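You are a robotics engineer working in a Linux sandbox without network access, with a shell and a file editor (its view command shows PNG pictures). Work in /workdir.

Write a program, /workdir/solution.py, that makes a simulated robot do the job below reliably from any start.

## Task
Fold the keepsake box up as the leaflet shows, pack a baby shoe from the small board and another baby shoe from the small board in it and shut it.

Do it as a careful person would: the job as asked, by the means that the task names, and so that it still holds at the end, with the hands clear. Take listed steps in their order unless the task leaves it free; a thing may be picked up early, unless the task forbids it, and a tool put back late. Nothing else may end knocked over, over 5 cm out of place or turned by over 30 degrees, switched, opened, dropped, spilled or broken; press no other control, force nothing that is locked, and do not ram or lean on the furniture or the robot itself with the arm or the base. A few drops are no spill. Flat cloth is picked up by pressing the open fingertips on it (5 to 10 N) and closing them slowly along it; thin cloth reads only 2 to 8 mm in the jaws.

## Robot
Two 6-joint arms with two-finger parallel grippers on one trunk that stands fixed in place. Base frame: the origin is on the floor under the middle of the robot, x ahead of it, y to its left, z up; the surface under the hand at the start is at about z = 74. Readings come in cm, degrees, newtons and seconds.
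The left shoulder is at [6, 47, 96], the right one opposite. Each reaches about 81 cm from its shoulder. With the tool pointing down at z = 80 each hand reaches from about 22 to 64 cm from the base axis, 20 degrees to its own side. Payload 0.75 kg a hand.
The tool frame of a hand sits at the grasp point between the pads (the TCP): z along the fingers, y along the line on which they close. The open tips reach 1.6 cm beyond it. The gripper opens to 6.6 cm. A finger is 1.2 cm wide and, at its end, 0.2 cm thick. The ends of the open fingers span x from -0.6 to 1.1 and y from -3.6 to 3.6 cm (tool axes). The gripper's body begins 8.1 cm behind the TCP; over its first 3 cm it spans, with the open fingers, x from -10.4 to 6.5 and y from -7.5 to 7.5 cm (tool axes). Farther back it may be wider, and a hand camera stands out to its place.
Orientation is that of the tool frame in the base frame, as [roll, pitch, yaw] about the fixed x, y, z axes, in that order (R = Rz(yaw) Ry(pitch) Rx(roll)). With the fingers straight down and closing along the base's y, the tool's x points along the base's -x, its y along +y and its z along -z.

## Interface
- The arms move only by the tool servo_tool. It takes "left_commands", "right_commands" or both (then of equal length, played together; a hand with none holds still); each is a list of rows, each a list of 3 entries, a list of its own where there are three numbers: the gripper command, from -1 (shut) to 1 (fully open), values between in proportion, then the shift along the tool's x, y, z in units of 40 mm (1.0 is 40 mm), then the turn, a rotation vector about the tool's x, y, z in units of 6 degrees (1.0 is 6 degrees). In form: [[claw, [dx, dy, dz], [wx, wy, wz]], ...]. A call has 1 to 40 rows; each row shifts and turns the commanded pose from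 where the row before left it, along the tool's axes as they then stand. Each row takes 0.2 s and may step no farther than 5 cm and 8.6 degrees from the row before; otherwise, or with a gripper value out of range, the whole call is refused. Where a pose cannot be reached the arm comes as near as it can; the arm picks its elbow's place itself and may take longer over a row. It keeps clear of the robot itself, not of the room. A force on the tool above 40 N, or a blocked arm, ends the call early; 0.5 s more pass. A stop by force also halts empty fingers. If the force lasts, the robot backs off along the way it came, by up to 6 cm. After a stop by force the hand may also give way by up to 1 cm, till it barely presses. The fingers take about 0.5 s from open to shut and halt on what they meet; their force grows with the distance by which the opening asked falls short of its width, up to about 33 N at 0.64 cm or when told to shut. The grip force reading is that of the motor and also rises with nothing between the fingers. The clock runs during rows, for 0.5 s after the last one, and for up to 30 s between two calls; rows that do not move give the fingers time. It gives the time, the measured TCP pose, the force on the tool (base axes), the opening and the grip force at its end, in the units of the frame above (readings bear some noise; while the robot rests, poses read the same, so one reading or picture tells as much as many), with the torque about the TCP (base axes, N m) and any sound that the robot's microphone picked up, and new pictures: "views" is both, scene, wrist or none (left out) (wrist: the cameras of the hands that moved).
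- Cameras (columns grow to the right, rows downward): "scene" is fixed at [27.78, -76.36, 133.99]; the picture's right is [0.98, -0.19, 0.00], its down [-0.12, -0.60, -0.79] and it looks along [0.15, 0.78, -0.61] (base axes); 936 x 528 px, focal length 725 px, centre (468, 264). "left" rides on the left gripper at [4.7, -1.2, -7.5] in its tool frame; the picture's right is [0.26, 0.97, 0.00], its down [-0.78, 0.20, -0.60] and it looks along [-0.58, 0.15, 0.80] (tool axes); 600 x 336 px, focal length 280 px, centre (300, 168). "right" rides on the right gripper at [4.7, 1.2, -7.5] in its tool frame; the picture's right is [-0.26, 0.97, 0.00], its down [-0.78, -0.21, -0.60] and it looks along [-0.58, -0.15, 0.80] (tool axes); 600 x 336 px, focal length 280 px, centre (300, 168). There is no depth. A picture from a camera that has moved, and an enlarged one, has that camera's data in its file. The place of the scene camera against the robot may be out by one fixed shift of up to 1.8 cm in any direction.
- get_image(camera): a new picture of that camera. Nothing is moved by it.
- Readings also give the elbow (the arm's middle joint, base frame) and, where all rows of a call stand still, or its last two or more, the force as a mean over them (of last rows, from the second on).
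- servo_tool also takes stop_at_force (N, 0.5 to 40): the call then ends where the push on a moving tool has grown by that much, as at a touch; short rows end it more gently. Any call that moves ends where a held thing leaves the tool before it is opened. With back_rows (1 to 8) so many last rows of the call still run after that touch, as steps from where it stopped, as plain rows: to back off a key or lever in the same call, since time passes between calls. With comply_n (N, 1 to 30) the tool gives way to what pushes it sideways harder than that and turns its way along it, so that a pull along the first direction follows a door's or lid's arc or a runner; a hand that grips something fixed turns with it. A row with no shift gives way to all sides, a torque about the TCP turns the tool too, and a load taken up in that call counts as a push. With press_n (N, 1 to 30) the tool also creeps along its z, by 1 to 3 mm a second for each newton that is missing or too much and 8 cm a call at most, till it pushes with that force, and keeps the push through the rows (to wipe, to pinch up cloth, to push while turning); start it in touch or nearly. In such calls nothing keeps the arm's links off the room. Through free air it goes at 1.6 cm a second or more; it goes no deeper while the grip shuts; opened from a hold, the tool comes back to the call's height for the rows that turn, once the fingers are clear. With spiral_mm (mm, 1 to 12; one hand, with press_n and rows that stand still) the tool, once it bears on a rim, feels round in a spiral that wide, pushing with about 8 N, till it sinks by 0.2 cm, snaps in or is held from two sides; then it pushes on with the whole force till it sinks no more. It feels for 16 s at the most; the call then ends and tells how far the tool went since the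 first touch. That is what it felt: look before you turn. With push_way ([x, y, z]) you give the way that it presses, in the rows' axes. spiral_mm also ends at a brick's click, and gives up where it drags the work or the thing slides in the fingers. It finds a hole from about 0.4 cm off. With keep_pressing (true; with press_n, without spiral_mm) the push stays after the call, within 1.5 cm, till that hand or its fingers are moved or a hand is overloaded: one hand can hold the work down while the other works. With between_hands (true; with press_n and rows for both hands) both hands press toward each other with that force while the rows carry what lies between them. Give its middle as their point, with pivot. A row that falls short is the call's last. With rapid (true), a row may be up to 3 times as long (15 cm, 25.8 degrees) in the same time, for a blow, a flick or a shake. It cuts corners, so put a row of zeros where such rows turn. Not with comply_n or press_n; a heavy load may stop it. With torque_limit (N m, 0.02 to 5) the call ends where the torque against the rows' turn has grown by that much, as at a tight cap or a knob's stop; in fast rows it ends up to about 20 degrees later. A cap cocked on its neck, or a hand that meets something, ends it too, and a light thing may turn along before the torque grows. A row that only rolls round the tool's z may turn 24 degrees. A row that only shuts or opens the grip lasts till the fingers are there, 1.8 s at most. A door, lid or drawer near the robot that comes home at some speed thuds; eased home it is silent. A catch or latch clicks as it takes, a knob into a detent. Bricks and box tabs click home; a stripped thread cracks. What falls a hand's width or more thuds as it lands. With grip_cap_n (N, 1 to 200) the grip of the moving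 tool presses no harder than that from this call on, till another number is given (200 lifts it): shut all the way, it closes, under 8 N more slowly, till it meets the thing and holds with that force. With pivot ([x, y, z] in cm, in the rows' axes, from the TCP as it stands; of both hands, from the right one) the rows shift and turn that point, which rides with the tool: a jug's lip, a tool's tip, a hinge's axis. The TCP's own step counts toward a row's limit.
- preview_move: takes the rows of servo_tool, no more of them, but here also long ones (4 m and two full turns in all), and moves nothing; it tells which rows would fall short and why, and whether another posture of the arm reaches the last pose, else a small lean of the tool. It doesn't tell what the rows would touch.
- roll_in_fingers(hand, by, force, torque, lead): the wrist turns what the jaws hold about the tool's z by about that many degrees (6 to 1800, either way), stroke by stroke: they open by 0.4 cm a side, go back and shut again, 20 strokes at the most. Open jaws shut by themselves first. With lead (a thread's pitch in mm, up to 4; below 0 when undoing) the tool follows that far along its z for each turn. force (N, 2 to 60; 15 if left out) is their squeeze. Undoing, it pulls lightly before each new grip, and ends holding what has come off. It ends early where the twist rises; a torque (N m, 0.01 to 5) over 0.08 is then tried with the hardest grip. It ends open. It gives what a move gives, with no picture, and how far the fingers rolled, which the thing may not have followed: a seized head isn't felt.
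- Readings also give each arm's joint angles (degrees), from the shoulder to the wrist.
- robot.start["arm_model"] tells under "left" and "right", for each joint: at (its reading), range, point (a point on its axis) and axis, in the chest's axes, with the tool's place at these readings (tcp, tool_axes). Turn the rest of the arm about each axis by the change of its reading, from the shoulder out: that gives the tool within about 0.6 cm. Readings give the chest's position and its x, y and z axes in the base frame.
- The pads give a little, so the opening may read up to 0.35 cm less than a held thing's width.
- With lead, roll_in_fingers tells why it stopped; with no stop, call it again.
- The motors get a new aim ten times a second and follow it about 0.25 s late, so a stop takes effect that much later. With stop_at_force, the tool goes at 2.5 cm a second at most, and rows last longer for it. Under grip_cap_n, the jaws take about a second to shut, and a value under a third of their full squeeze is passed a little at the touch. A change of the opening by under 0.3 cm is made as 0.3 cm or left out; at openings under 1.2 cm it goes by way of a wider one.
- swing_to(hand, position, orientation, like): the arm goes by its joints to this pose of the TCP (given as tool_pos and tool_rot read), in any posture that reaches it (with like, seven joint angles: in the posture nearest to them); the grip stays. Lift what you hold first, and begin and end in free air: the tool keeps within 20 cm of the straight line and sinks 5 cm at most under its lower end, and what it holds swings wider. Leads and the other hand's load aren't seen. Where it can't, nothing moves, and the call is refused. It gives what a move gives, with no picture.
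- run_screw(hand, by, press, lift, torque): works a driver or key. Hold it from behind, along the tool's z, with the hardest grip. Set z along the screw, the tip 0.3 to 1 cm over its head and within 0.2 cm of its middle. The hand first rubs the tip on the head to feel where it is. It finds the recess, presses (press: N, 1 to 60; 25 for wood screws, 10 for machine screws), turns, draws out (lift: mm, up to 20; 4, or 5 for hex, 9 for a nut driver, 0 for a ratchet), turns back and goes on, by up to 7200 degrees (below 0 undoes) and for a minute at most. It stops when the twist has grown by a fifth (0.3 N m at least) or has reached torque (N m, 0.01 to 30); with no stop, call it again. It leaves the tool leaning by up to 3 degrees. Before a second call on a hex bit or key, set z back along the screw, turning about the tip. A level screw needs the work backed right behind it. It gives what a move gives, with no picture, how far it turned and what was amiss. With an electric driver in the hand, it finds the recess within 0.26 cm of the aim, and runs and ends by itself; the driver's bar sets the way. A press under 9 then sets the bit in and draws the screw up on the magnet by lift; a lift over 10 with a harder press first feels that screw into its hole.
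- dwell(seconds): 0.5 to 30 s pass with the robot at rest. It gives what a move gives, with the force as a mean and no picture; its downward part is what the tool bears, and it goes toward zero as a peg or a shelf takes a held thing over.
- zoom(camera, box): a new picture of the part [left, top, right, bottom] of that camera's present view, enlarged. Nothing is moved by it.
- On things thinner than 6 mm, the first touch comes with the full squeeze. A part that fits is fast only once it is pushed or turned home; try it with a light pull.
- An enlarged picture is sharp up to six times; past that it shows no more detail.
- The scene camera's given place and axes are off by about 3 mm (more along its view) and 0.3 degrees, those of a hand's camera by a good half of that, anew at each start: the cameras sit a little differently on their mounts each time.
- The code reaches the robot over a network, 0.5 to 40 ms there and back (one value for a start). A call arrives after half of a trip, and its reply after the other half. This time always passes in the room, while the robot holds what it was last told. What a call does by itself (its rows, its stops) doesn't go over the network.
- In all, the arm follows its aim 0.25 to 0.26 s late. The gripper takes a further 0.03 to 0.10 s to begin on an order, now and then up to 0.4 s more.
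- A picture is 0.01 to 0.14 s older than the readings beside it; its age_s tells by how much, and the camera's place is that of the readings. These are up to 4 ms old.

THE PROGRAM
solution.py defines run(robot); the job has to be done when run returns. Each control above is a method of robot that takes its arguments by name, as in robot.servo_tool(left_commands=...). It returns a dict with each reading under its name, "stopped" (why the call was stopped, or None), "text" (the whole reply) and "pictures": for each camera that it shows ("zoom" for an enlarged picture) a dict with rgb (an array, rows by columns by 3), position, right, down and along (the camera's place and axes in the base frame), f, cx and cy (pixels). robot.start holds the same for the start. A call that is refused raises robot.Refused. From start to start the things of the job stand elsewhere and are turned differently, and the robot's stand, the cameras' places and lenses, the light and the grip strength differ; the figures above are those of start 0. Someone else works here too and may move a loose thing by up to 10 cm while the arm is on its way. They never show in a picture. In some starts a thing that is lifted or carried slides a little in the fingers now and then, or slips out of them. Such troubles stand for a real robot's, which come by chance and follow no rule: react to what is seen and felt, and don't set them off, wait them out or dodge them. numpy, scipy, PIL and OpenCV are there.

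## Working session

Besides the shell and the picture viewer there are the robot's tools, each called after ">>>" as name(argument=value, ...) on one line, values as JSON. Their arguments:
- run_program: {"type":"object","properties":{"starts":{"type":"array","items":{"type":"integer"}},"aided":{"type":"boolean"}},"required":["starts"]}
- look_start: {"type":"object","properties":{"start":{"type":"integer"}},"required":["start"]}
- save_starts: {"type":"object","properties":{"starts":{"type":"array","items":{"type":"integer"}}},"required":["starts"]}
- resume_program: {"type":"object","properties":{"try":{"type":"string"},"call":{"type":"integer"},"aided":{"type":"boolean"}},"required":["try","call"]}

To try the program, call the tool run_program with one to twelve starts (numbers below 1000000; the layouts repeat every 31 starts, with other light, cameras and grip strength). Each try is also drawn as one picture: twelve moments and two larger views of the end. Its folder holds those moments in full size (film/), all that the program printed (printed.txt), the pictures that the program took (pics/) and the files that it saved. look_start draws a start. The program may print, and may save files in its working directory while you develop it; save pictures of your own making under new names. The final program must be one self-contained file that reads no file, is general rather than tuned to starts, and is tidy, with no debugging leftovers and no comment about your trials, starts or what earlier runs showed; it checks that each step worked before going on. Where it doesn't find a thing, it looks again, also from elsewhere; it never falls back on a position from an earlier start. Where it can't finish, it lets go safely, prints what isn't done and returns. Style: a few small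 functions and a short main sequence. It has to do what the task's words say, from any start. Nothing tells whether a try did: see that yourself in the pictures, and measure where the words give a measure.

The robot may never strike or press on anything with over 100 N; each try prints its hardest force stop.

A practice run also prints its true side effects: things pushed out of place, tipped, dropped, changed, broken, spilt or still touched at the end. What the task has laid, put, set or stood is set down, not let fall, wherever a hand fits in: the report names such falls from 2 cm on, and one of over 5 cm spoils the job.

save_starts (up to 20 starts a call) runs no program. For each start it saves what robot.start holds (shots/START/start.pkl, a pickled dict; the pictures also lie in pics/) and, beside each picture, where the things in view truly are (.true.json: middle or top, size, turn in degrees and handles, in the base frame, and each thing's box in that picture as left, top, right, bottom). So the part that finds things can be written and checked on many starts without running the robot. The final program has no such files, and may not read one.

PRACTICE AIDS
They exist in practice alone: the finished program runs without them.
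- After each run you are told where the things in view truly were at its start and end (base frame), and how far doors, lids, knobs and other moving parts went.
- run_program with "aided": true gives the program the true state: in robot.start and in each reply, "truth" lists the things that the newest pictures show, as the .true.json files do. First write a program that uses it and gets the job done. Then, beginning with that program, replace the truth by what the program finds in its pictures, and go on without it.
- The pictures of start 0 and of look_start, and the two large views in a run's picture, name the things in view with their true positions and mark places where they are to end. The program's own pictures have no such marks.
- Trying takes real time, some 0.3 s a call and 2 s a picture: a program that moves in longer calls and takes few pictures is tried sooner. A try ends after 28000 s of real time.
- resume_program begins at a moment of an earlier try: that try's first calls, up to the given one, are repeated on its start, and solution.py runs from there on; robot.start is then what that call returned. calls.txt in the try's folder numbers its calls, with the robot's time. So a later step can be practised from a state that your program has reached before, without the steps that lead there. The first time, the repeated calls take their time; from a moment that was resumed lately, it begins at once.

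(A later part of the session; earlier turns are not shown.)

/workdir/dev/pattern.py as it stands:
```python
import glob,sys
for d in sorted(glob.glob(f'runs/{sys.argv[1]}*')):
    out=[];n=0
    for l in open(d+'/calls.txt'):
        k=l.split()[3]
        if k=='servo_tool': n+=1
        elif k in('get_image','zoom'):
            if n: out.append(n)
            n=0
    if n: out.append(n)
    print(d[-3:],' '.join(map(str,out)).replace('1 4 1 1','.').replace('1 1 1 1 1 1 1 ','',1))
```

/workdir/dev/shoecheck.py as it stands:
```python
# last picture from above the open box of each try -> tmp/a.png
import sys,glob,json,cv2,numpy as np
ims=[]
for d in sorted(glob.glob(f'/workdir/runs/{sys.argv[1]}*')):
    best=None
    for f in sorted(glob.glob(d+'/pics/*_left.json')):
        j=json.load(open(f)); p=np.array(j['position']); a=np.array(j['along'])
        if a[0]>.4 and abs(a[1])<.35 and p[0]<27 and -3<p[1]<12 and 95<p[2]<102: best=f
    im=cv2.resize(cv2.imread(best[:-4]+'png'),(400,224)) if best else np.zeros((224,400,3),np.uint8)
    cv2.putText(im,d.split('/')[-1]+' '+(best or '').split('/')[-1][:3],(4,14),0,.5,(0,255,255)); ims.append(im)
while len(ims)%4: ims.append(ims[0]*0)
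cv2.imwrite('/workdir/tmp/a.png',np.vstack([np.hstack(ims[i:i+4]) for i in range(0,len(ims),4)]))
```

>>> run_program(starts=[6230,6213,6214,6261,6202,6203,6207,6226,6229,6210])

```text
start 6230: the program ran to its end; ended at 1275 s after 715 calls; force stops 0; side effects: none; picture: runs/107_start6230/film.png
truly, at the start (base frame, cm): keepsake box middle [34.2, -1.2, 74.1], turned 143.0 degrees; baby shoe middle [32.8, 28.3, 76.2], turned -93.0 degrees; keepsake box inside top [34.1, -1.4, 74.3], turned 143.0 degrees; baby shoe middle [46.8, 28.1, 76.2], turned -88.0 degrees; small board middle [39.8, 28.3, 74.2], turned -91.0 degrees; keepsake box right front ear middle [31.9, 13.9, 74.1], turned to -0.0 degrees (shut 90.0, open 0.0); keepsake box inner wall middle [44.4, 12.4, 74.1], turned to -0.0 degrees (shut 90.0, open 0.0); keepsake box back wall middle [27.6, -10.0, 74.1], turned to -0.0 degrees (shut 90.0, open 0.0); keepsake box right back ear middle [19.0, -3.3, 74.1], turned to 0.0 degrees (shut 90.0, open 0.0); keepsake box wall top middle [42.6, 10.0, 74.1], turned to -0.0 degrees (shut 90.0, open 0.0); keepsake box right side middle [25.4, 5.3, 74.1], turned to -0.0 degrees (shut 90.0, open 0.0); keepsake box left back ear middle [36.4, -16.4, 74.1], turned to 0.0 degrees (shut 90.0, open 0.0); keepsake box left side middle [42.9, -7.8, 74.1], turned to -0.0 degrees (shut 90.0, open 0.0); keepsake box lid middle [21.4, -18.3, 74.1], turned to -0.0 degrees (shut 90.0, open 0.0); keepsake box front wall middle [40.7, 7.5, 74.1], turned to -0.0 degrees (shut 90.0, open 0.0); keepsake box left lid wing middle [29.0, -24.5, 74.1], turned to 0.0 degrees (shut 90.0, open 0.0)
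truly, at the end (base frame, cm): keepsake box wall top middle [35.3, 3.2, 79.7], turned to 82.6 degrees (shut 90.0, open 0.0); keepsake box front wall middle [35.3, 3.6, 76.9], turned to 89.6 degrees (shut 90.0, open 0.0); small board middle [39.9, 28.2, 74.2], turned -91.0 degrees; keepsake box inner wall middle [35.3, 2.9, 77.0], turned to 97.2 degrees (shut 90.0, open 0.0); keepsake box lid flap middle [35.3, 2.4, 76.8], turned to 85.1 degrees (shut 90.0, open 0.0); keepsake box lid middle [35.3, -5.3, 79.4], turned to 94.1 degrees (shut 90.0, open 0.0); keepsake box right side middle [27.2, -4.6, 76.9], turned to 89.8 degrees (shut 90.0, open 0.0); keepsake box right lid wing middle [27.7, -5.1, 77.2], turned to 91.0 degrees (shut 90.0, open 0.0); keepsake box back wall middle [35.3, -12.9, 76.9], turned to 87.8 degrees (shut 90.0, open 0.0); keepsake box left side middle [43.5, -4.6, 76.9], turned to 89.6 degrees (shut 90.0, open 0.0); red network plug middle [36.3, -64.6, 75.8], turned 0.0 degrees; black power plug middle [31.5, -69.3, 75.8], turned 0.0 degrees
truly, parts that move: keepsake box right front ear turns from 90 (shut) to 0 (open) degrees: -0 at the start, -58.5 to 153.8 on the way, 89.6 at the end; keepsake box inner wall turns from 90 (shut) to 0 (open) degrees: -0 at the start, -0 to 109.7 on the way, 97.2 at the end; keepsake box back wall turns from 90 (shut) to 0 (open) degrees: -0 at the start, -0.8 to 90.5 on the way, 87.8 at the end; keepsake box right back ear turns from 90 (shut) to 0 (open) degrees: 0 at the start, -58.5 to 154.5 on the way, 89.5 at the end; keepsake box wall top turns from 90 (shut) to 0 (open) degrees: -0 at the start, -0.1 to 98.2 on the way, 82.6 at the end; keepsake box right side turns from 90 (shut) to 0 (open)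 degrees: -0 at the start, -0 to 154.5 on the way, 89.8 at the end; keepsake box left back ear turns from 90 (shut) to 0 (open) degrees: 0 at the start, -42.8 to 153.1 on the way, 89.6 at the end; keepsake box left side turns from 90 (shut) to 0 (open) degrees: -0 at the start, -0 to 150.7 on the way, 89.6 at the end

start 6213: the program ran to its end; ended at 1564 s after 915 calls; force stops 0; side effects: none; picture: runs/107_start6213/film.png
truly, at the start (base frame, cm): keepsake box middle [42.4, -11.6, 74.1], turned 144.0 degrees; keepsake box inside top [42.3, -11.7, 74.3], turned 144.0 degrees; baby shoe middle [45.8, 24.8, 76.2], turned -77.0 degrees; small board middle [38.9, 23.7, 74.2], turned -80.0 degrees; keepsake box right side middle [33.5, -5.2, 74.1], turned to -0.0 degrees (shut 90.0, open 0.0); keepsake box right back ear middle [27.2, -13.9, 74.1], turned to 0.0 degrees (shut 90.0, open 0.0); keepsake box back wall middle [36.0, -20.4, 74.1], turned to -0.0 degrees (shut 90.0, open 0.0); keepsake box right front ear middle [39.9, 3.5, 74.1], turned to -0.0 degrees (shut 90.0, open 0.0); keepsake box right lid wing middle [21.7, -23.3, 74.1], turned to 0.0 degrees (shut 90.0, open 0.0); keepsake box front wall middle [48.8, -2.7, 74.1], turned to -0.0 degrees (shut 90.0, open 0.0); keepsake box lid middle [29.8, -28.8, 74.1], turned to 0.0 degrees (shut 90.0, open 0.0); keepsake box left side middle [51.2, -18.0, 74.1], turned to -0.0 degrees (shut 90.0, open 0.0); keepsake box left back ear middle [44.9, -26.7, 74.1], turned to 0.0 degrees (shut 90.0, open 0.0); keepsake box wall top middle [50.6, -0.2, 74.1], turned to -0.0 degrees (shut 90.0, open 0.0); keepsake box inner wall middle [52.4, 2.2, 74.1], turned to -0.0 degrees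 (shut 90.0, open 0.0); keepsake box left front ear middle [57.5, -9.3, 74.1], turned to -0.0 degrees (shut 90.0, open 0.0)
truly, at the end (base frame, cm): keepsake box wall top middle [35.3, 2.6, 79.7], turned to 81.5 degrees (shut 90.0, open 0.0); small board middle [39.0, 23.1, 74.2], turned -81.0 degrees; keepsake box front wall middle [35.3, 2.9, 76.9], turned to 89.5 degrees (shut 90.0, open 0.0); keepsake box inner wall middle [35.3, 2.2, 77.0], turned to 97.7 degrees (shut 90.0, open 0.0); keepsake box lid middle [35.1, -5.9, 79.3], turned to 94.5 degrees (shut 90.0, open 0.0); keepsake box right side middle [26.9, -5.0, 76.9], turned to 89.7 degrees (shut 90.0, open 0.0); keepsake box right lid wing middle [27.4, -5.5, 77.2], turned to 90.5 degrees (shut 90.0, open 0.0); keepsake box back wall middle [34.8, -13.5, 76.9], turned to 87.9 degrees (shut 90.0, open 0.0); keepsake box left side middle [43.2, -5.5, 76.9], turned to 89.8 degrees (shut 90.0, open 0.0); red network plug middle [41.3, -64.6, 75.8], turned 0.0 degrees; black power plug middle [36.5, -69.3, 75.8], turned 0.0 degrees
truly, parts that move: keepsake box right side turns from 90 (shut) to 0 (open) degrees: -0 at the start, -0.1 to 152.6 on the way, 89.7 at the end; keepsake box right back ear turns from 90 (shut) to 0 (open) degrees: 0 at the start, -49.2 to 153.6 on the way, 89.5 at the end; keepsake box back wall turns from 90 (shut) to 0 (open) degrees: -0 at the start, -0.9 to 90.5 on the way, 87.9 at the end; keepsake box right front ear turns from 90 (shut) to 0 (open) degrees: -0 at the start, -49.2 to 153.9 on the way, 89.6 at the end; keepsake box right lid wing turns from 90 (shut) to 0 (open) degrees: 0 at the start, 0 to 158.8 on the way, 90.5 at the end; keepsake box front wall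 turns from 90 (shut) to 0 (open) degrees: -0 at the start, -1.9 to 90.5 on the way, 89.5 at the end; keepsake box lid turns from 90 (shut) to 0 (open) degrees: 0 at the start, -0.2 to 94.5 on the way, 94.5 at the end; keepsake box left side turns from 90 (shut) to 0 (open) degrees: -0 at the start, -0 to 157 on the way, 89.8 at the end

start 6214: the program ran to its end; ended at 1491 s after 849 calls; force stops 0; side effects: none; picture: runs/107_start6214/film.png
truly, at the start (base frame, cm): keepsake box middle [38.4, -8.5, 74.1], turned 166.0 degrees; baby shoe middle [47.4, 23.2, 76.2], turned -83.0 degrees; keepsake box inside top [38.3, -8.7, 74.3], turned 166.0 degrees; baby shoe middle [33.5, 22.1, 76.2], turned -88.0 degrees; small board middle [40.4, 22.7, 74.2], turned -86.0 degrees; keepsake box right side middle [27.8, -5.8, 74.1], turned to -0.0 degrees (shut 90.0, open 0.0); keepsake box inner wall middle [42.6, 8.0, 74.1], turned to 0.0 degrees (shut 90.0, open 0.0); keepsake box back wall middle [35.6, -19.1, 74.1], turned to -0.0 degrees (shut 90.0, open 0.0); keepsake box front wall middle [41.1, 2.1, 74.1], turned to -0.0 degrees (shut 90.0, open 0.0); keepsake box wall top middle [41.9, 5.1, 74.1], turned to -0.0 degrees (shut 90.0, open 0.0); keepsake box right front ear middle [30.5, 4.6, 74.1], turned to -0.0 degrees (shut 90.0, open 0.0); keepsake box left side middle [48.9, -11.2, 74.1], turned to -0.0 degrees (shut 90.0, open 0.0); keepsake box left back ear middle [46.2, -21.6, 74.1], turned to 0.0 degrees (shut 90.0, open 0.0); keepsake box left front ear middle [51.6, -0.8, 74.1], turned to -0.0 degrees (shut 90.0, open 0.0); keepsake box lid middle [33.1, -29.2, 74.1], turned to 0.0 degrees (shut 90.0, open 0.0); keepsake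 box right lid wing middle [23.5, -27.0, 74.1], turned to 0.0 degrees (shut 90.0, open 0.0)
truly, at the end (base frame, cm): keepsake box wall top middle [35.5, 3.1, 79.7], turned to 81.5 degrees (shut 90.0, open 0.0); small board middle [40.7, 22.2, 74.2], turned -86.0 degrees; keepsake box front wall middle [35.5, 3.4, 76.9], turned to 89.6 degrees (shut 90.0, open 0.0); keepsake box inner wall middle [35.5, 2.7, 77.0], turned to 97.9 degrees (shut 90.0, open 0.0); keepsake box lid middle [35.3, -5.5, 79.3], turned to 94.5 degrees (shut 90.0, open 0.0); keepsake box right side middle [27.1, -4.5, 76.9], turned to 89.7 degrees (shut 90.0, open 0.0); keepsake box right lid wing middle [27.6, -5.0, 77.2], turned to 91.3 degrees (shut 90.0, open 0.0); keepsake box back wall middle [35.1, -13.0, 76.9], turned to 87.9 degrees (shut 90.0, open 0.0); keepsake box left side middle [43.4, -5.0, 76.9], turned to 89.8 degrees (shut 90.0, open 0.0); red network plug middle [41.3, -64.6, 75.8], turned 0.0 degrees
truly, parts that move: keepsake box right side turns from 90 (shut) to 0 (open) degrees: -0 at the start, -0 to 152 on the way, 89.7 at the end; keepsake box inner wall turns from 90 (shut) to 0 (open) degrees: 0 at the start, 0 to 109.9 on the way, 97.9 at the end; keepsake box back wall turns from 90 (shut) to 0 (open) degrees: -0 at the start, -0.7 to 90.5 on the way, 87.9 at the end; keepsake box front wall turns from 90 (shut) to 0 (open) degrees: -0 at the start, -2.7 to 90.5 on the way, 89.6 at the end; keepsake box wall top turns from 90 (shut) to 0 (open) degrees: -0 at the start, -0 to 98.3 on the way, 81.5 at the end; keepsake box right front ear turns from 90 (shut) to 0 (open) degrees: -0 at the start, -49.3 to 153.9 on the way, 89.6 at the end; keepsake box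 left side turns from 90 (shut) to 0 (open) degrees: -0 at the start, -0 to 155 on the way, 89.8 at the end; keepsake box left back ear turns from 90 (shut) to 0 (open) degrees: 0 at the start, -58.5 to 152.8 on the way, 89.5 at the end

start 6261: the program ran to its end; ended at 1267 s after 727 calls; force stops 0; side effects: none; picture: runs/107_start6261/film.png
truly, at the start (base frame, cm): keepsake box middle [34.2, -1.2, 74.1], turned 143.0 degrees; baby shoe middle [32.8, 28.3, 76.2], turned -93.0 degrees; keepsake box inside top [34.1, -1.4, 74.3], turned 143.0 degrees; baby shoe middle [46.8, 28.1, 76.2], turned -88.0 degrees; small board middle [39.8, 28.3, 74.2], turned -91.0 degrees; keepsake box back wall middle [27.6, -10.0, 74.1], turned to -0.0 degrees (shut 90.0, open 0.0); keepsake box right back ear middle [19.0, -3.3, 74.1], turned to 0.0 degrees (shut 90.0, open 0.0); keepsake box right side middle [25.4, 5.3, 74.1], turned to -0.0 degrees (shut 90.0, open 0.0); keepsake box left back ear middle [36.4, -16.4, 74.1], turned to 0.0 degrees (shut 90.0, open 0.0); keepsake box left side middle [42.9, -7.8, 74.1], turned to -0.0 degrees (shut 90.0, open 0.0); keepsake box lid middle [21.4, -18.3, 74.1], turned to -0.0 degrees (shut 90.0, open 0.0); keepsake box front wall middle [40.7, 7.5, 74.1], turned to -0.0 degrees (shut 90.0, open 0.0); keepsake box right front ear middle [31.9, 13.9, 74.1], turned to -0.0 degrees (shut 90.0, open 0.0); keepsake box left lid wing middle [29.0, -24.5, 74.1], turned to 0.0 degrees (shut 90.0, open 0.0); keepsake box wall top middle [42.6, 10.0, 74.1], turned to -0.0 degrees (shut 90.0, open 0.0); keepsake box inner wall middle [44.4, 12.4, 74.1], turned to -0.0 degrees (shut 90.0, open 0.0)
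truly, at the end (base frame, cm): keepsake box wall top middle [35.1, 3.7, 79.7], turned to 82.9 degrees (shut 90.0, open 0.0); keepsake box front wall middle [35.1, 4.1, 76.9], turned to 89.5 degrees (shut 90.0, open 0.0); small board middle [39.8, 27.9, 74.2], turned -91.0 degrees; keepsake box inner wall middle [35.1, 3.3, 77.0], turned to 96.3 degrees (shut 90.0, open 0.0); keepsake box lid flap middle [35.1, 2.9, 76.8], turned to 85.7 degrees (shut 90.0, open 0.0); keepsake box lid middle [35.3, -4.8, 79.4], turned to 94.1 degrees (shut 90.0, open 0.0); keepsake box right side middle [27.1, -4.3, 76.9], turned to 89.9 degrees (shut 90.0, open 0.0); keepsake box right lid wing middle [27.6, -4.7, 77.2], turned to 91.4 degrees (shut 90.0, open 0.0); keepsake box back wall middle [35.4, -12.4, 76.9], turned to 87.8 degrees (shut 90.0, open 0.0); keepsake box left side middle [43.4, -4.0, 76.9], turned to 89.9 degrees (shut 90.0, open 0.0); red network plug middle [36.3, -64.6, 75.8], turned 0.0 degrees; black power plug middle [31.5, -69.3, 75.8], turned 0.0 degrees
truly, parts that move: keepsake box back wall turns from 90 (shut) to 0 (open) degrees: -0 at the start, -1.2 to 90.5 on the way, 87.8 at the end; keepsake box right back ear turns from 90 (shut) to 0 (open) degrees: 0 at the start, -52 to 153.9 on the way, 89.5 at the end; keepsake box right side turns from 90 (shut) to 0 (open) degrees: -0 at the start, -0 to 153.2 on the way, 89.9 at the end; keepsake box left back ear turns from 90 (shut) to 0 (open) degrees: 0 at the start, -64.2 to 152.2 on the way, 89.5 at the end; keepsake box left side turns from 90 (shut) to 0 (open) degrees: -0 at the start, -0 to 156.1 on the way, 89.9 at the end; keepsake box lid turns from 90 (shut) to 0 (open) degrees: -0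 at the start, -0.1 to 94.1 on the way, 94.1 at the end; keepsake box front wall turns from 90 (shut) to 0 (open) degrees: -0 at the start, -1.2 to 90.5 on the way, 89.5 at the end; keepsake box right front ear turns from 90 (shut) to 0 (open) degrees: -0 at the start, -52.1 to 154.4 on the way, 89.6 at the end

start 6202: the program ran to its end; ended at 1338 s after 764 calls; force stops 0; side effects: none; picture: runs/107_start6202/film.png
truly, at the start (base frame, cm): keepsake box middle [45.6, -9.7, 74.1], turned -147.0 degrees; baby shoe middle [41.2, 37.3, 76.2], turned 158.0 degrees; keepsake box inside top [45.7, -9.9, 74.3], turned -147.0 degrees; baby shoe middle [36.5, 24.1, 76.2], turned 163.0 degrees; small board middle [38.9, 30.7, 74.2], turned 160.0 degrees; keepsake box right front ear middle [30.6, -6.6, 74.1], turned to -0.0 degrees (shut 90.0, open 0.0); keepsake box right side middle [36.5, -15.7, 74.1], turned to -0.0 degrees (shut 90.0, open 0.0); keepsake box front wall middle [39.7, -0.5, 74.1], turned to -0.0 degrees (shut 90.0, open 0.0); keepsake box wall top middle [38.0, 2.0, 74.1], turned to -0.0 degrees (shut 90.0, open 0.0); keepsake box inner wall middle [36.3, 4.6, 74.1], turned to 0.0 degrees (shut 90.0, open 0.0); keepsake box right back ear middle [42.4, -24.7, 74.1], turned to 0.0 degrees (shut 90.0, open 0.0); keepsake box back wall middle [51.6, -18.9, 74.1], turned to -0.0 degrees (shut 90.0, open 0.0); keepsake box left front ear middle [48.9, 5.3, 74.1], turned to -0.0 degrees (shut 90.0, open 0.0); keepsake box left side middle [54.8, -3.8, 74.1], turned to -0.0 degrees (shut 90.0, open 0.0); keepsake box left back ear middle [60.6, -12.8, 74.1], turned to 0.0 degrees (shut 90.0, open 0.0); keepsake box right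 lid wing middle [49.2, -33.2, 74.1], turned to 0.0 degrees (shut 90.0, open 0.0)
truly, at the end (base frame, cm): keepsake box wall top middle [35.0, 3.8, 79.7], turned to 81.8 degrees (shut 90.0, open 0.0); keepsake box front wall middle [35.0, 4.1, 76.9], turned to 89.5 degrees (shut 90.0, open 0.0); keepsake box inner wall middle [35.0, 3.4, 77.0], turned to 97.4 degrees (shut 90.0, open 0.0); small board middle [39.2, 31.1, 74.2], turned 160.0 degrees; keepsake box lid middle [35.0, -4.8, 79.4], turned to 94.0 degrees (shut 90.0, open 0.0); keepsake box right side middle [26.8, -4.1, 76.9], turned to 89.8 degrees (shut 90.0, open 0.0); keepsake box right lid wing middle [27.4, -4.5, 77.3], turned to 93.2 degrees (shut 90.0, open 0.0); keepsake box back wall middle [35.0, -12.3, 76.9], turned to 87.9 degrees (shut 90.0, open 0.0); keepsake box left side middle [43.1, -4.0, 76.9], turned to 89.6 degrees (shut 90.0, open 0.0)
truly, parts that move: keepsake box right front ear turns from 90 (shut) to 0 (open) degrees: -0 at the start, -51.9 to 153.6 on the way, 89.6 at the end; keepsake box right side turns from 90 (shut) to 0 (open) degrees: -0 at the start, -0 to 153.4 on the way, 89.8 at the end; keepsake box front wall turns from 90 (shut) to 0 (open) degrees: -0 at the start, -2.9 to 90.5 on the way, 89.5 at the end; keepsake box wall top turns from 90 (shut) to 0 (open) degrees: -0 at the start, -0.1 to 98.2 on the way, 81.8 at the end; keepsake box inner wall turns from 90 (shut) to 0 (open) degrees: 0 at the start, 0 to 109.3 on the way, 97.4 at the end; keepsake box right back ear turns from 90 (shut) to 0 (open) degrees: 0 at the start, -51.9 to 153.6 on the way, 89.5 at the end; keepsake box back wall turns from 90 (shut) to 0 (open) degrees: -0 at the start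, -0.7 to 90.5 on the way, 87.9 at the end; keepsake box left front ear turns from 90 (shut) to 0 (open) degrees: -0 at the start, -41.1 to 152.1 on the way, 89.6 at the end

start 6203: the program ran to its end; ended at 1284 s after 731 calls; force stops 0; side effects: none; picture: runs/107_start6203/film.png
truly, at the start (base frame, cm): keepsake box middle [32.7, 6.4, 74.1], turned -179.0 degrees; baby shoe middle [50.8, 30.1, 76.2], turned 80.0 degrees; keepsake box inside top [32.7, 6.2, 74.3], turned -179.0 degrees; baby shoe middle [36.9, 32.0, 76.2], turned 85.0 degrees; keepsake box back wall middle [32.9, -4.5, 74.1], turned to -0.0 degrees (shut 90.0, open 0.0); keepsake box right back ear middle [22.0, -4.5, 74.1], turned to 0.0 degrees (shut 90.0, open 0.0); keepsake box right side middle [21.8, 6.2, 74.1], turned to -0.0 degrees (shut 90.0, open 0.0); keepsake box inner wall middle [32.4, 23.5, 74.1], turned to -0.0 degrees (shut 90.0, open 0.0); keepsake box lid middle [33.1, -14.9, 74.1], turned to 0.0 degrees (shut 90.0, open 0.0); keepsake box left back ear middle [43.8, -4.2, 74.1], turned to 0.0 degrees (shut 90.0, open 0.0); keepsake box right lid wing middle [23.3, -15.4, 74.1], turned to 0.0 degrees (shut 90.0, open 0.0); keepsake box left side middle [43.7, 6.6, 74.1], turned to -0.0 degrees (shut 90.0, open 0.0); small board middle [43.8, 31.0, 74.2], turned 82.0 degrees; keepsake box wall top middle [32.5, 20.4, 74.1], turned to -0.0 degrees (shut 90.0, open 0.0); keepsake box front wall middle [32.6, 17.3, 74.1], turned to -0.0 degrees (shut 90.0, open 0.0); keepsake box right front ear middle [21.7, 17.0, 74.1], turned to -0.0 degrees (shut 90.0, open 0.0)
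truly, at the end (base frame, cm): keepsake box wall top middle [34.6, 3.3, 79.7], turned to 81.0 degrees (shut 90.0, open 0.0); keepsake box front wall middle [34.7, 3.6, 76.9], turned to 89.6 degrees (shut 90.0, open 0.0); keepsake box inner wall middle [34.6, 2.9, 77.0], turned to 98.2 degrees (shut 90.0, open 0.0); small board middle [43.9, 31.2, 74.2], turned 82.0 degrees; keepsake box lid middle [34.6, -5.3, 79.4], turned to 93.7 degrees (shut 90.0, open 0.0); keepsake box right side middle [26.4, -4.5, 76.9], turned to 89.5 degrees (shut 90.0, open 0.0); keepsake box right lid wing middle [26.9, -4.9, 77.3], turned to 90.8 degrees (shut 90.0, open 0.0); keepsake box back wall middle [34.5, -12.8, 76.9], turned to 87.8 degrees (shut 90.0, open 0.0); keepsake box left side middle [42.7, -4.7, 76.9], turned to 89.5 degrees (shut 90.0, open 0.0); keepsake box leaflet middle [67.4, -1.6, 87.3], turned -71.0 degrees
truly, parts that move: keepsake box back wall turns from 90 (shut) to 0 (open) degrees: -0 at the start, -0.8 to 90.5 on the way, 87.8 at the end; keepsake box right back ear turns from 90 (shut) to 0 (open) degrees: 0 at the start, -49.3 to 154.3 on the way, 89.5 at the end; keepsake box right side turns from 90 (shut) to 0 (open) degrees: -0 at the start, -0 to 152.5 on the way, 89.5 at the end; keepsake box inner wall turns from 90 (shut) to 0 (open) degrees: -0 at the start, -0 to 110.3 on the way, 98.2 at the end; keepsake box lid turns from 90 (shut) to 0 (open) degrees: 0 at the start, -0.1 to 93.7 on the way, 93.7 at the end; keepsake box left back ear turns from 90 (shut) to 0 (open) degrees: 0 at the start, -32.5 to 153.1 on the way, 89.5 at the end; keepsake box right lid wing turns from 90 (shut) to 0 (open) degrees: 0 at the start, 0 to 160.7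 on the way, 90.8 at the end; keepsake box left side turns from 90 (shut) to 0 (open) degrees: -0 at the start, -0 to 148.2 on the way, 89.5 at the end

start 6207: the program ran to its end; ended at 1322 s after 749 calls; force stops 0; side effects: none; picture: runs/107_start6207/film.png
truly, at the start (base frame, cm): keepsake box middle [47.9, -0.9, 74.1], turned -175.0 degrees; baby shoe middle [54.5, 28.0, 76.2], turned 98.0 degrees; keepsake box inside top [47.9, -1.0, 74.3], turned -175.0 degrees; baby shoe middle [40.7, 25.6, 76.2], turned 103.0 degrees; small board middle [47.6, 26.8, 74.2], turned 100.0 degrees; keepsake box inner wall middle [46.4, 16.1, 74.1], turned to -0.0 degrees (shut 90.0, open 0.0); keepsake box right side middle [37.1, -1.8, 74.1], turned to -0.0 degrees (shut 90.0, open 0.0); keepsake box wall top middle [46.7, 13.1, 74.1], turned to -0.0 degrees (shut 90.0, open 0.0); keepsake box right front ear middle [36.1, 8.9, 74.1], turned to -0.0 degrees (shut 90.0, open 0.0); keepsake box right back ear middle [38.0, -12.6, 74.1], turned to 0.0 degrees (shut 90.0, open 0.0); keepsake box front wall middle [47.0, 10.0, 74.1], turned to -0.0 degrees (shut 90.0, open 0.0); keepsake box left front ear middle [57.8, 10.8, 74.1], turned to -0.0 degrees (shut 90.0, open 0.0); keepsake box back wall middle [48.9, -11.8, 74.1], turned to -0.0 degrees (shut 90.0, open 0.0); keepsake box right lid wing middle [40.1, -23.3, 74.1], turned to 0.0 degrees (shut 90.0, open 0.0); keepsake box lid middle [49.8, -22.1, 74.1], turned to 0.0 degrees (shut 90.0, open 0.0); keepsake box left side middle [58.8, 0.1, 74.1], turned to -0.0 degrees (shut 90.0, open 0.0)
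truly, at the end (base frame, cm): keepsake box wall top middle [35.4, 3.4, 79.7], turned to 81.3 degrees (shut 90.0, open 0.0); keepsake box front wall middle [35.4, 3.7, 76.9], turned to 89.6 degrees (shut 90.0, open 0.0); keepsake box inner wall middle [35.4, 3.0, 77.0], turned to 97.9 degrees (shut 90.0, open 0.0); small board middle [47.7, 26.7, 74.2], turned 100.0 degrees; keepsake box lid middle [35.2, -5.2, 79.3], turned to 94.6 degrees (shut 90.0, open 0.0); keepsake box right side middle [27.1, -4.3, 76.9], turned to 89.7 degrees (shut 90.0, open 0.0); keepsake box right lid wing middle [27.6, -4.8, 77.2], turned to 92.5 degrees (shut 90.0, open 0.0); keepsake box back wall middle [35.1, -12.8, 76.9], turned to 87.9 degrees (shut 90.0, open 0.0); keepsake box left side middle [43.4, -4.7, 76.9], turned to 89.8 degrees (shut 90.0, open 0.0)
truly, parts that move: keepsake box inner wall turns from 90 (shut) to 0 (open) degrees: -0 at the start, -0 to 110.3 on the way, 97.9 at the end; keepsake box right side turns from 90 (shut) to 0 (open) degrees: -0 at the start, -0 to 152.3 on the way, 89.7 at the end; keepsake box wall top turns from 90 (shut) to 0 (open) degrees: -0 at the start, -0.1 to 98.2 on the way, 81.3 at the end; keepsake box right front ear turns from 90 (shut) to 0 (open) degrees: -0 at the start, -48.4 to 154.4 on the way, 89.6 at the end; keepsake box right back ear turns from 90 (shut) to 0 (open) degrees: 0 at the start, -48.3 to 153.5 on the way, 89.5 at the end; keepsake box front wall turns from 90 (shut) to 0 (open) degrees: -0 at the start, -2.3 to 90.5 on the way, 89.6 at the end; keepsake box left front ear turns from 90 (shut) to 0 (open) degrees: -0 at the start, -65 to 152.7 on the way, 89.6 at the end; keepsake box back wall turns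 from 90 (shut) to 0 (open) degrees: -0 at the start, -0.7 to 90.5 on the way, 87.9 at the end

start 6226: the program ran to its end; ended at 1246 s after 711 calls; force stops 0; side effects: none; picture: runs/107_start6226/film.png
truly, at the start (base frame, cm): keepsake box middle [39.1, 2.7, 74.1], turned 156.0 degrees; baby shoe middle [48.8, 29.4, 76.2], turned -80.0 degrees; keepsake box inside top [39.1, 2.5, 74.3], turned 156.0 degrees; baby shoe middle [34.9, 27.8, 76.2], turned -85.0 degrees; keepsake box right back ear middle [24.8, -2.8, 74.1], turned to 0.0 degrees (shut 90.0, open 0.0); keepsake box back wall middle [34.8, -7.3, 74.1], turned to -0.0 degrees (shut 90.0, open 0.0); small board middle [41.8, 28.7, 74.2], turned -83.0 degrees; keepsake box right lid wing middle [21.5, -13.2, 74.1], turned to 0.0 degrees (shut 90.0, open 0.0); keepsake box right side middle [29.1, 7.0, 74.1], turned to -0.0 degrees (shut 90.0, open 0.0); keepsake box lid middle [30.6, -16.9, 74.1], turned to 0.0 degrees (shut 90.0, open 0.0); keepsake box right front ear middle [33.5, 16.9, 74.1], turned to -0.0 degrees (shut 90.0, open 0.0); keepsake box left back ear middle [44.8, -11.6, 74.1], turned to 0.0 degrees (shut 90.0, open 0.0); keepsake box left lid wing middle [39.5, -21.1, 74.1], turned to 0.0 degrees (shut 90.0, open 0.0); keepsake box inner wall middle [46.0, 18.3, 74.1], turned to -0.0 degrees (shut 90.0, open 0.0); keepsake box left side middle [49.1, -1.7, 74.1], turned to -0.0 degrees (shut 90.0, open 0.0); keepsake box wall top middle [44.8, 15.5, 74.1], turned to -0.0 degrees (shut 90.0, open 0.0)
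truly, at the end (base frame, cm): keepsake box wall top middle [35.2, 3.3, 79.7], turned to 81.1 degrees (shut 90.0, open 0.0); keepsake box front wall middle [35.2, 3.7, 76.9], turned to 89.6 degrees (shut 90.0, open 0.0); keepsake box inner wall middle [35.2, 2.9, 77.0], turned to 98.1 degrees (shut 90.0, open 0.0); keepsake box lid flap middle [35.2, 2.5, 76.9], turned to 86.1 degrees (shut 90.0, open 0.0); small board middle [41.8, 28.5, 74.2], turned -83.0 degrees; keepsake box lid middle [35.2, -5.2, 79.4], turned to 93.7 degrees (shut 90.0, open 0.0); keepsake box right side middle [27.0, -4.5, 76.9], turned to 90.0 degrees (shut 90.0, open 0.0); keepsake box right lid wing middle [27.5, -5.0, 77.3], turned to 91.4 degrees (shut 90.0, open 0.0); keepsake box back wall middle [35.2, -12.8, 76.9], turned to 87.8 degrees (shut 90.0, open 0.0); keepsake box left side middle [43.4, -4.5, 76.9], turned to 89.6 degrees (shut 90.0, open 0.0); keepsake box leaflet middle [72.0, 6.8, 87.3], turned -82.0 degrees
truly, parts that move: keepsake box right back ear turns from 90 (shut) to 0 (open) degrees: 0 at the start, -55.7 to 153.3 on the way, 89.5 at the end; keepsake box back wall turns from 90 (shut) to 0 (open) degrees: -0 at the start, -0.8 to 90.5 on the way, 87.8 at the end; keepsake box right lid wing turns from 90 (shut) to 0 (open) degrees: 0 at the start, 0 to 157.5 on the way, 91.4 at the end; keepsake box right side turns from 90 (shut) to 0 (open) degrees: -0 at the start, -0 to 154.5 on the way, 90 at the end; keepsake box lid turns from 90 (shut) to 0 (open) degrees: 0 at the start, -0.2 to 93.7 on the way, 93.7 at the end; keepsake box right front ear turns from 90 (shut) to 0 (open) degrees: -0 at the start, -55.8 to 153.9 on the way, 89.6 at the end;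 keepsake box left back ear turns from 90 (shut) to 0 (open) degrees: 0 at the start, -50.3 to 153.2 on the way, 89.5 at the end; keepsake box left lid wing turns from 90 (shut) to 0 (open) degrees: 0 at the start, 0 to 168.9 on the way, 98.9 at the end

start 6229: the program ran to its end; ended at 1318 s after 742 calls; force stops 0; side effects: none; picture: runs/107_start6229/film.png
truly, at the start (base frame, cm): keepsake box middle [44.2, -2.0, 74.1], turned 158.0 degrees; baby shoe middle [41.2, 30.7, 76.2], turned -82.0 degrees; keepsake box inside top [44.1, -2.2, 74.3], turned 158.0 degrees; baby shoe middle [55.0, 33.3, 76.2], turned -77.0 degrees; keepsake box right back ear middle [30.1, -8.0, 74.1], turned to 0.0 degrees (shut 90.0, open 0.0); keepsake box right side middle [34.1, 2.0, 74.1], turned to -0.0 degrees (shut 90.0, open 0.0); keepsake box back wall middle [40.1, -12.2, 74.1], turned to -0.0 degrees (shut 90.0, open 0.0); small board middle [48.1, 32.0, 74.2], turned -80.0 degrees; keepsake box right lid wing middle [27.0, -18.5, 74.1], turned to 0.0 degrees (shut 90.0, open 0.0); keepsake box right front ear middle [38.1, 12.0, 74.1], turned to -0.0 degrees (shut 90.0, open 0.0); keepsake box lid middle [36.3, -21.8, 74.1], turned to 0.0 degrees (shut 90.0, open 0.0); keepsake box front wall middle [48.3, 8.1, 74.1], turned to -0.0 degrees (shut 90.0, open 0.0); keepsake box left back ear middle [50.3, -16.1, 74.1], turned to 0.0 degrees (shut 90.0, open 0.0); keepsake box left side middle [54.3, -6.1, 74.1], turned to -0.0 degrees (shut 90.0, open 0.0); keepsake box wall top middle [49.4, 11.0, 74.1], turned to -0.0 degrees (shut 90.0, open 0.0); keepsake box inner wall middle [50.6, 13.8, 74.1], turned to -0.0 degrees (shut 90.0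, open 0.0)
truly, at the end (base frame, cm): keepsake box wall top middle [34.9, 3.2, 79.7], turned to 81.1 degrees (shut 90.0, open 0.0); keepsake box front wall middle [34.9, 3.5, 76.9], turned to 89.6 degrees (shut 90.0, open 0.0); keepsake box inner wall middle [34.9, 2.8, 77.0], turned to 98.0 degrees (shut 90.0, open 0.0); keepsake box lid middle [34.9, -5.4, 79.3], turned to 94.6 degrees (shut 90.0, open 0.0); keepsake box right side middle [26.7, -4.7, 76.9], turned to 89.7 degrees (shut 90.0, open 0.0); small board middle [48.2, 31.7, 74.2], turned -80.0 degrees; keepsake box right lid wing middle [27.3, -5.2, 77.2], turned to 91.2 degrees (shut 90.0, open 0.0); keepsake box back wall middle [34.9, -13.0, 76.9], turned to 87.9 degrees (shut 90.0, open 0.0); keepsake box left side middle [43.1, -4.7, 76.9], turned to 90.0 degrees (shut 90.0, open 0.0)
truly, parts that move: keepsake box right back ear turns from 90 (shut) to 0 (open) degrees: 0 at the start, -51.9 to 154.9 on the way, 89.5 at the end; keepsake box right side turns from 90 (shut) to 0 (open) degrees: -0 at the start, -0 to 152.9 on the way, 89.7 at the end; keepsake box back wall turns from 90 (shut) to 0 (open) degrees: -0 at the start, -1 to 90.5 on the way, 87.9 at the end; keepsake box right lid wing turns from 90 (shut) to 0 (open) degrees: 0 at the start, 0 to 160.8 on the way, 91.2 at the end; keepsake box right front ear turns from 90 (shut) to 0 (open) degrees: -0 at the start, -51.9 to 153.5 on the way, 89.6 at the end; keepsake box lid turns from 90 (shut) to 0 (open) degrees: 0 at the start, -0.2 to 94.6 on the way, 94.6 at the end; keepsake box front wall turns from 90 (shut) to 0 (open) degrees: -0 at the start, -2.2 to 90.5 on the way, 89.6 at the end; keepsake box left back ear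 turns from 90 (shut) to 0 (open) degrees: 0 at the start, -65.5 to 152.2 on the way, 89.5 at the end

start 6210: the program ran to its end; ended at 1275 s after 723 calls; force stops 0; side effects: none; picture: runs/107_start6210/film.png
truly, at the start (base frame, cm): keepsake box middle [37.2, -3.9, 74.1], turned 159.0 degrees; baby shoe middle [37.2, 35.4, 76.2], turned -108.0 degrees; keepsake box inside top [37.1, -4.1, 74.3], turned 159.0 degrees; baby shoe middle [50.7, 31.5, 76.2], turned -103.0 degrees; small board middle [43.9, 33.5, 74.2], turned -106.0 degrees; keepsake box inner wall middle [43.2, 12.0, 74.1], turned to -0.0 degrees (shut 90.0, open 0.0); keepsake box right side middle [27.0, 0.0, 74.1], turned to -0.0 degrees (shut 90.0, open 0.0); keepsake box wall top middle [42.2, 9.2, 74.1], turned to -0.0 degrees (shut 90.0, open 0.0); keepsake box right back ear middle [23.1, -10.1, 74.1], turned to 0.0 degrees (shut 90.0, open 0.0); keepsake box right front ear middle [30.8, 10.0, 74.1], turned to -0.0 degrees (shut 90.0, open 0.0); keepsake box front wall middle [41.1, 6.3, 74.1], turned to -0.0 degrees (shut 90.0, open 0.0); keepsake box back wall middle [33.3, -14.1, 74.1], turned to -0.0 degrees (shut 90.0, open 0.0); keepsake box left side middle [47.4, -7.8, 74.1], turned to -0.0 degrees (shut 90.0, open 0.0); keepsake box right lid wing middle [20.3, -20.6, 74.1], turned to 0.0 degrees (shut 90.0, open 0.0); keepsake box left front ear middle [51.2, 2.3, 74.1], turned to -0.0 degrees (shut 90.0, open 0.0); keepsake box left back ear middle [43.5, -17.8, 74.1], turned to 0.0 degrees (shut 90.0, open 0.0)
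truly, at the end (base frame, cm): keepsake box middle [35.6, -4.0, 74.1], turned -180.0 degrees; keepsake box wall top middle [35.5, 3.8, 79.7], turned to 84.5 degrees (shut 90.0, open 0.0); keepsake box front wall middle [35.5, 4.1, 76.9], turned to 89.5 degrees (shut 90.0, open 0.0); keepsake box inner wall middle [35.5, 3.4, 77.0], turned to 94.7 degrees (shut 90.0, open 0.0); keepsake box lid flap middle [35.5, 3.0, 76.8], turned to 85.7 degrees (shut 90.0, open 0.0); small board middle [44.1, 33.3, 74.2], turned -106.0 degrees; keepsake box lid middle [35.6, -4.7, 79.4], turned to 94.1 degrees (shut 90.0, open 0.0); keepsake box right side middle [27.4, -4.1, 76.9], turned to 89.6 degrees (shut 90.0, open 0.0); keepsake box right lid wing middle [28.0, -4.5, 77.2], turned to 92.9 degrees (shut 90.0, open 0.0); keepsake box back wall middle [35.6, -12.3, 76.9], turned to 87.9 degrees (shut 90.0, open 0.0); keepsake box left side middle [43.7, -4.0, 76.9], turned to 89.6 degrees (shut 90.0, open 0.0); keepsake box leaflet middle [67.0, 1.2, 87.3], turned -107.0 degrees
truly, parts that move: keepsake box inner wall turns from 90 (shut) to 0 (open) degrees: -0 at the start, -0 to 109.4 on the way, 94.7 at the end; keepsake box right side turns from 90 (shut) to 0 (open) degrees: -0 at the start, -0 to 149.9 on the way, 89.6 at the end; keepsake box wall top turns from 90 (shut) to 0 (open) degrees: -0 at the start, -0 to 98.3 on the way, 84.5 at the end; keepsake box right back ear turns from 90 (shut) to 0 (open) degrees: 0 at the start, -40.5 to 154 on the way, 89.8 at the end; keepsake box right front ear turns from 90 (shut) to 0 (open) degrees: -0 at the start, -40.5 to 153.5 on the way, 89.6 at the end; keepsake box front wall turns from 90 (shut) to 0 (open)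 degrees: -0 at the start, -3.4 to 90.5 on the way, 89.5 at the end; keepsake box back wall turns from 90 (shut) to 0 (open) degrees: -0 at the start, -0.7 to 90.5 on the way, 87.9 at the end; keepsake box left side turns from 90 (shut) to 0 (open) degrees: -0 at the start, -0 to 152.7 on the way, 89.6 at the end
```

```bash
cd /workdir && md5sum solution.py tmp/final_107.py runs/107_start6230/solution.py && for d in runs/107_*; do echo "$d: $(cat $d/printed.txt)"; done; timeout 60 python3 dev/pattern.py 107 | cut -c1-260; timeout 100 python3 dev/shoecheck.py 107
```

```text
66028aeda1bda1198d5cced8dee80eb6  solution.py
66028aeda1bda1198d5cced8dee80eb6  tmp/final_107.py
66028aeda1bda1198d5cced8dee80eb6  runs/107_start6230/solution.py
runs/107_start6202: 
runs/107_start6203: 
runs/107_start6207: 
runs/107_start6210: 
runs/107_start6213: 
runs/107_start6214: 
runs/107_start6226: 
runs/107_start6229: 
runs/107_start6230: 
runs/107_start6261: 
202 10 1 7 1 11 1 9 1 1 47 . 47 . 7 1 1 7 . 7 1 1 7 . 47 1 1 23 1 4 . 47 1 5 1 1 47 . 40 1 1 1 1 8 6 1 1 1 8 6 1 1 1 4 . 6 12 14 5
203 10 1 1 47 . 48 . 7 1 1 7 . 7 1 1 6 . 47 1 1 38 1 4 . 47 1 5 1 1 47 . 40 1 1 1 1 8 6 1 1 1 8 6 1 1 1 4 . 6 12 14 5
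207 14 1 10 1 1 47 . 48 . 7 1 1 7 . 7 1 1 6 . 47 1 1 25 1 3 1 4 . 47 1 5 1 1 47 . 40 1 1 1 1 8 6 1 1 1 8 6 1 1 1 4 . 6 12 14 5
210 12 1 1 47 . 47 . 7 1 1 7 . 7 1 1 7 . 47 1 1 28 1 4 . 47 1 5 1 1 47 . 40 1 1 1 1 8 6 1 1 1 8 6 1 1 1 4 . 6 12 14 5
213 14 1 6 1 7 1 7 1 7 1 7 1 8 1 1 10 1 8 1 7 1 7 1 10 1 10 1 1 46 . 47 . 7 1 1 7 . 7 . 7 . 47 1 1 26 1 4 . 47 1 5 1 1 47 . 40 1 1 1 1 8 6 1 1 1 8 6 1 1 1 4 . 6 12 14 5
214 11 1 10 1 8 1 10 1 1 46 . 48 . 6 1 1 7 . 7 . 7 . 47 1 1 28 1 4 . 47 1 5 1 1 11 1 5 1 1 13 1 5 1 1 47 . 40 1 1 1 1 8 6 1 1 1 8 6 1 1 1 4 . 6 12 14 5
226 9 1 1 46 . 47 . 7 1 1 7 . 7 1 1 6 . 47 1 1 23 1 4 . 47 1 5 1 1 47 . 40 1 1 1 1 8 4 1 1 1 8 6 1 1 1 4 . 6 12 14 5
229 9 1 9 1 1 46 . 47 . 7 1 1 7 . 7 . 7 . 47 1 1 24 1 4 . 47 1 5 1 1 47 . 40 1 1 1 1 8 6 1 1 1 8 6 1 1 1 4 . 6 12 14 5
230 10 1 1 46 . 47 . 7 1 1 7 . 7 1 1 6 . 47 1 1 24 1 4 . 47 1 5 1 1 47 . 40 1 1 1 1 8 6 1 1 1 8 6 1 1 1 4 . 6 12 14 5
261 11 1 1 47 . 47 . 7 1 1 7 . 7 . 7 . 47 1 1 22 1 4 . 47 1 5 1 1 47 . 40 1 1 1 1 8 6 1 1 1 8 6 1 1 1 4 . 6 12 14 5
```

View /workdir/tmp/a.png

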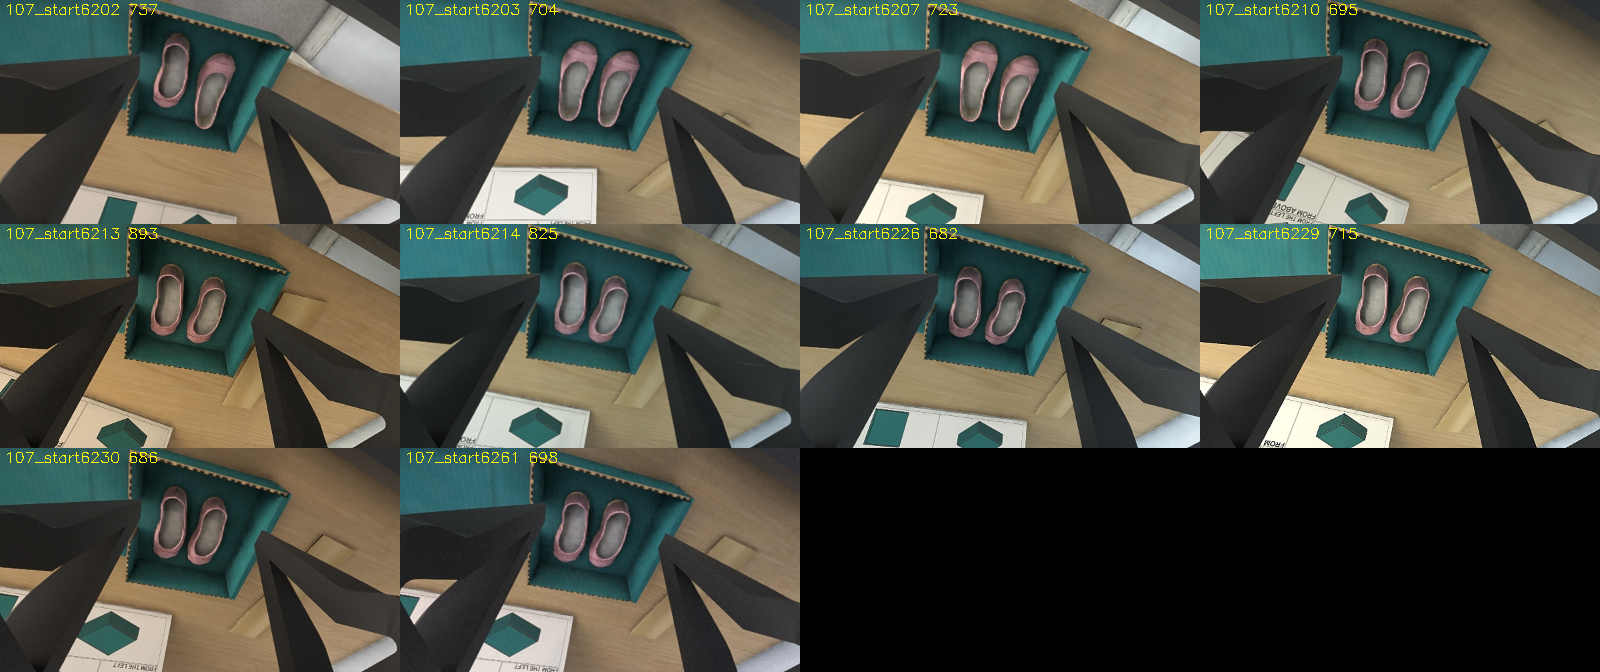

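View /workdir/runs/107_start6230/film.png

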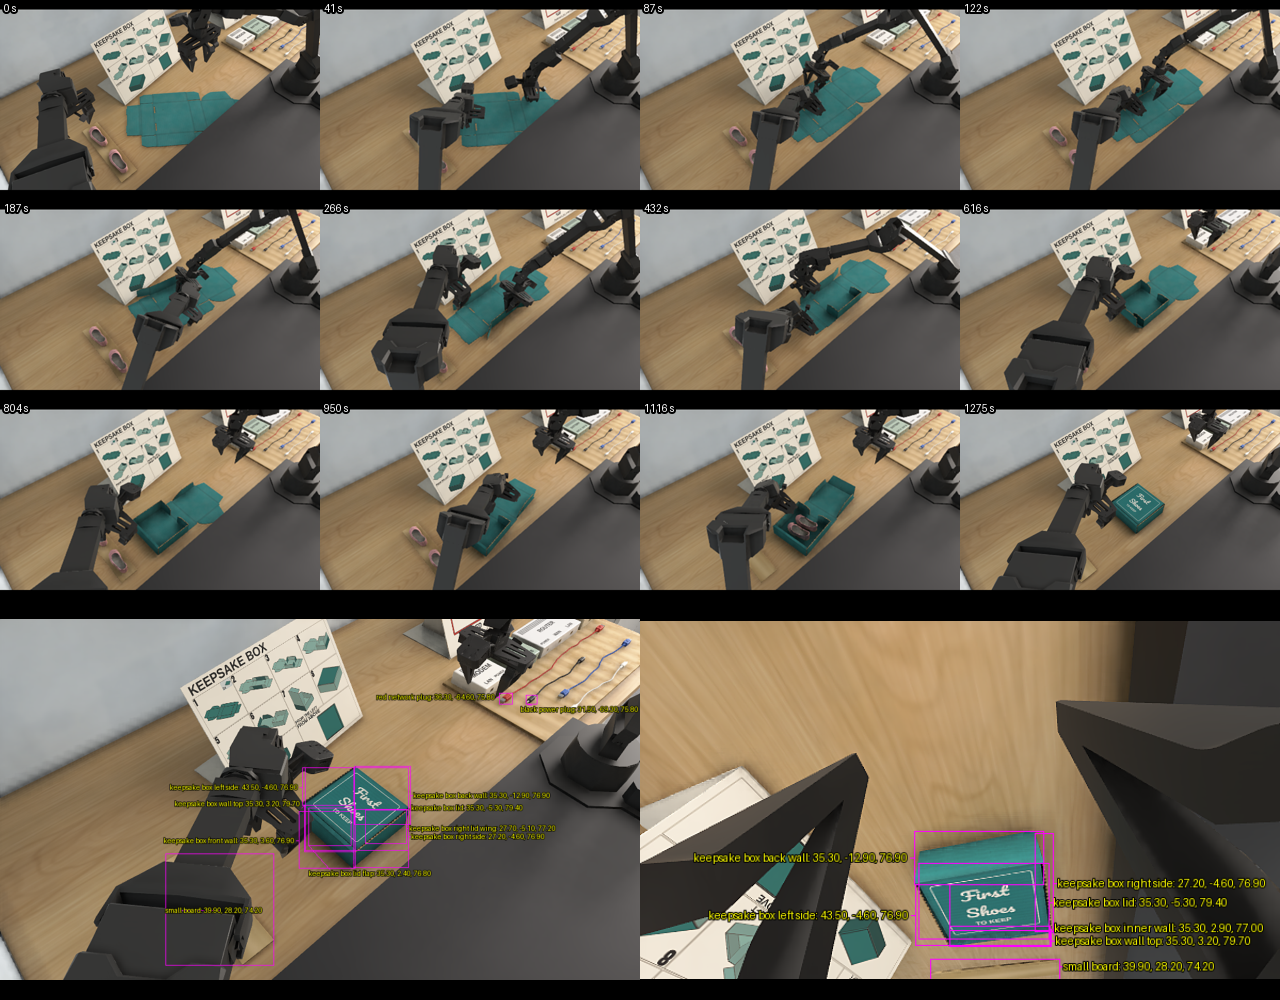

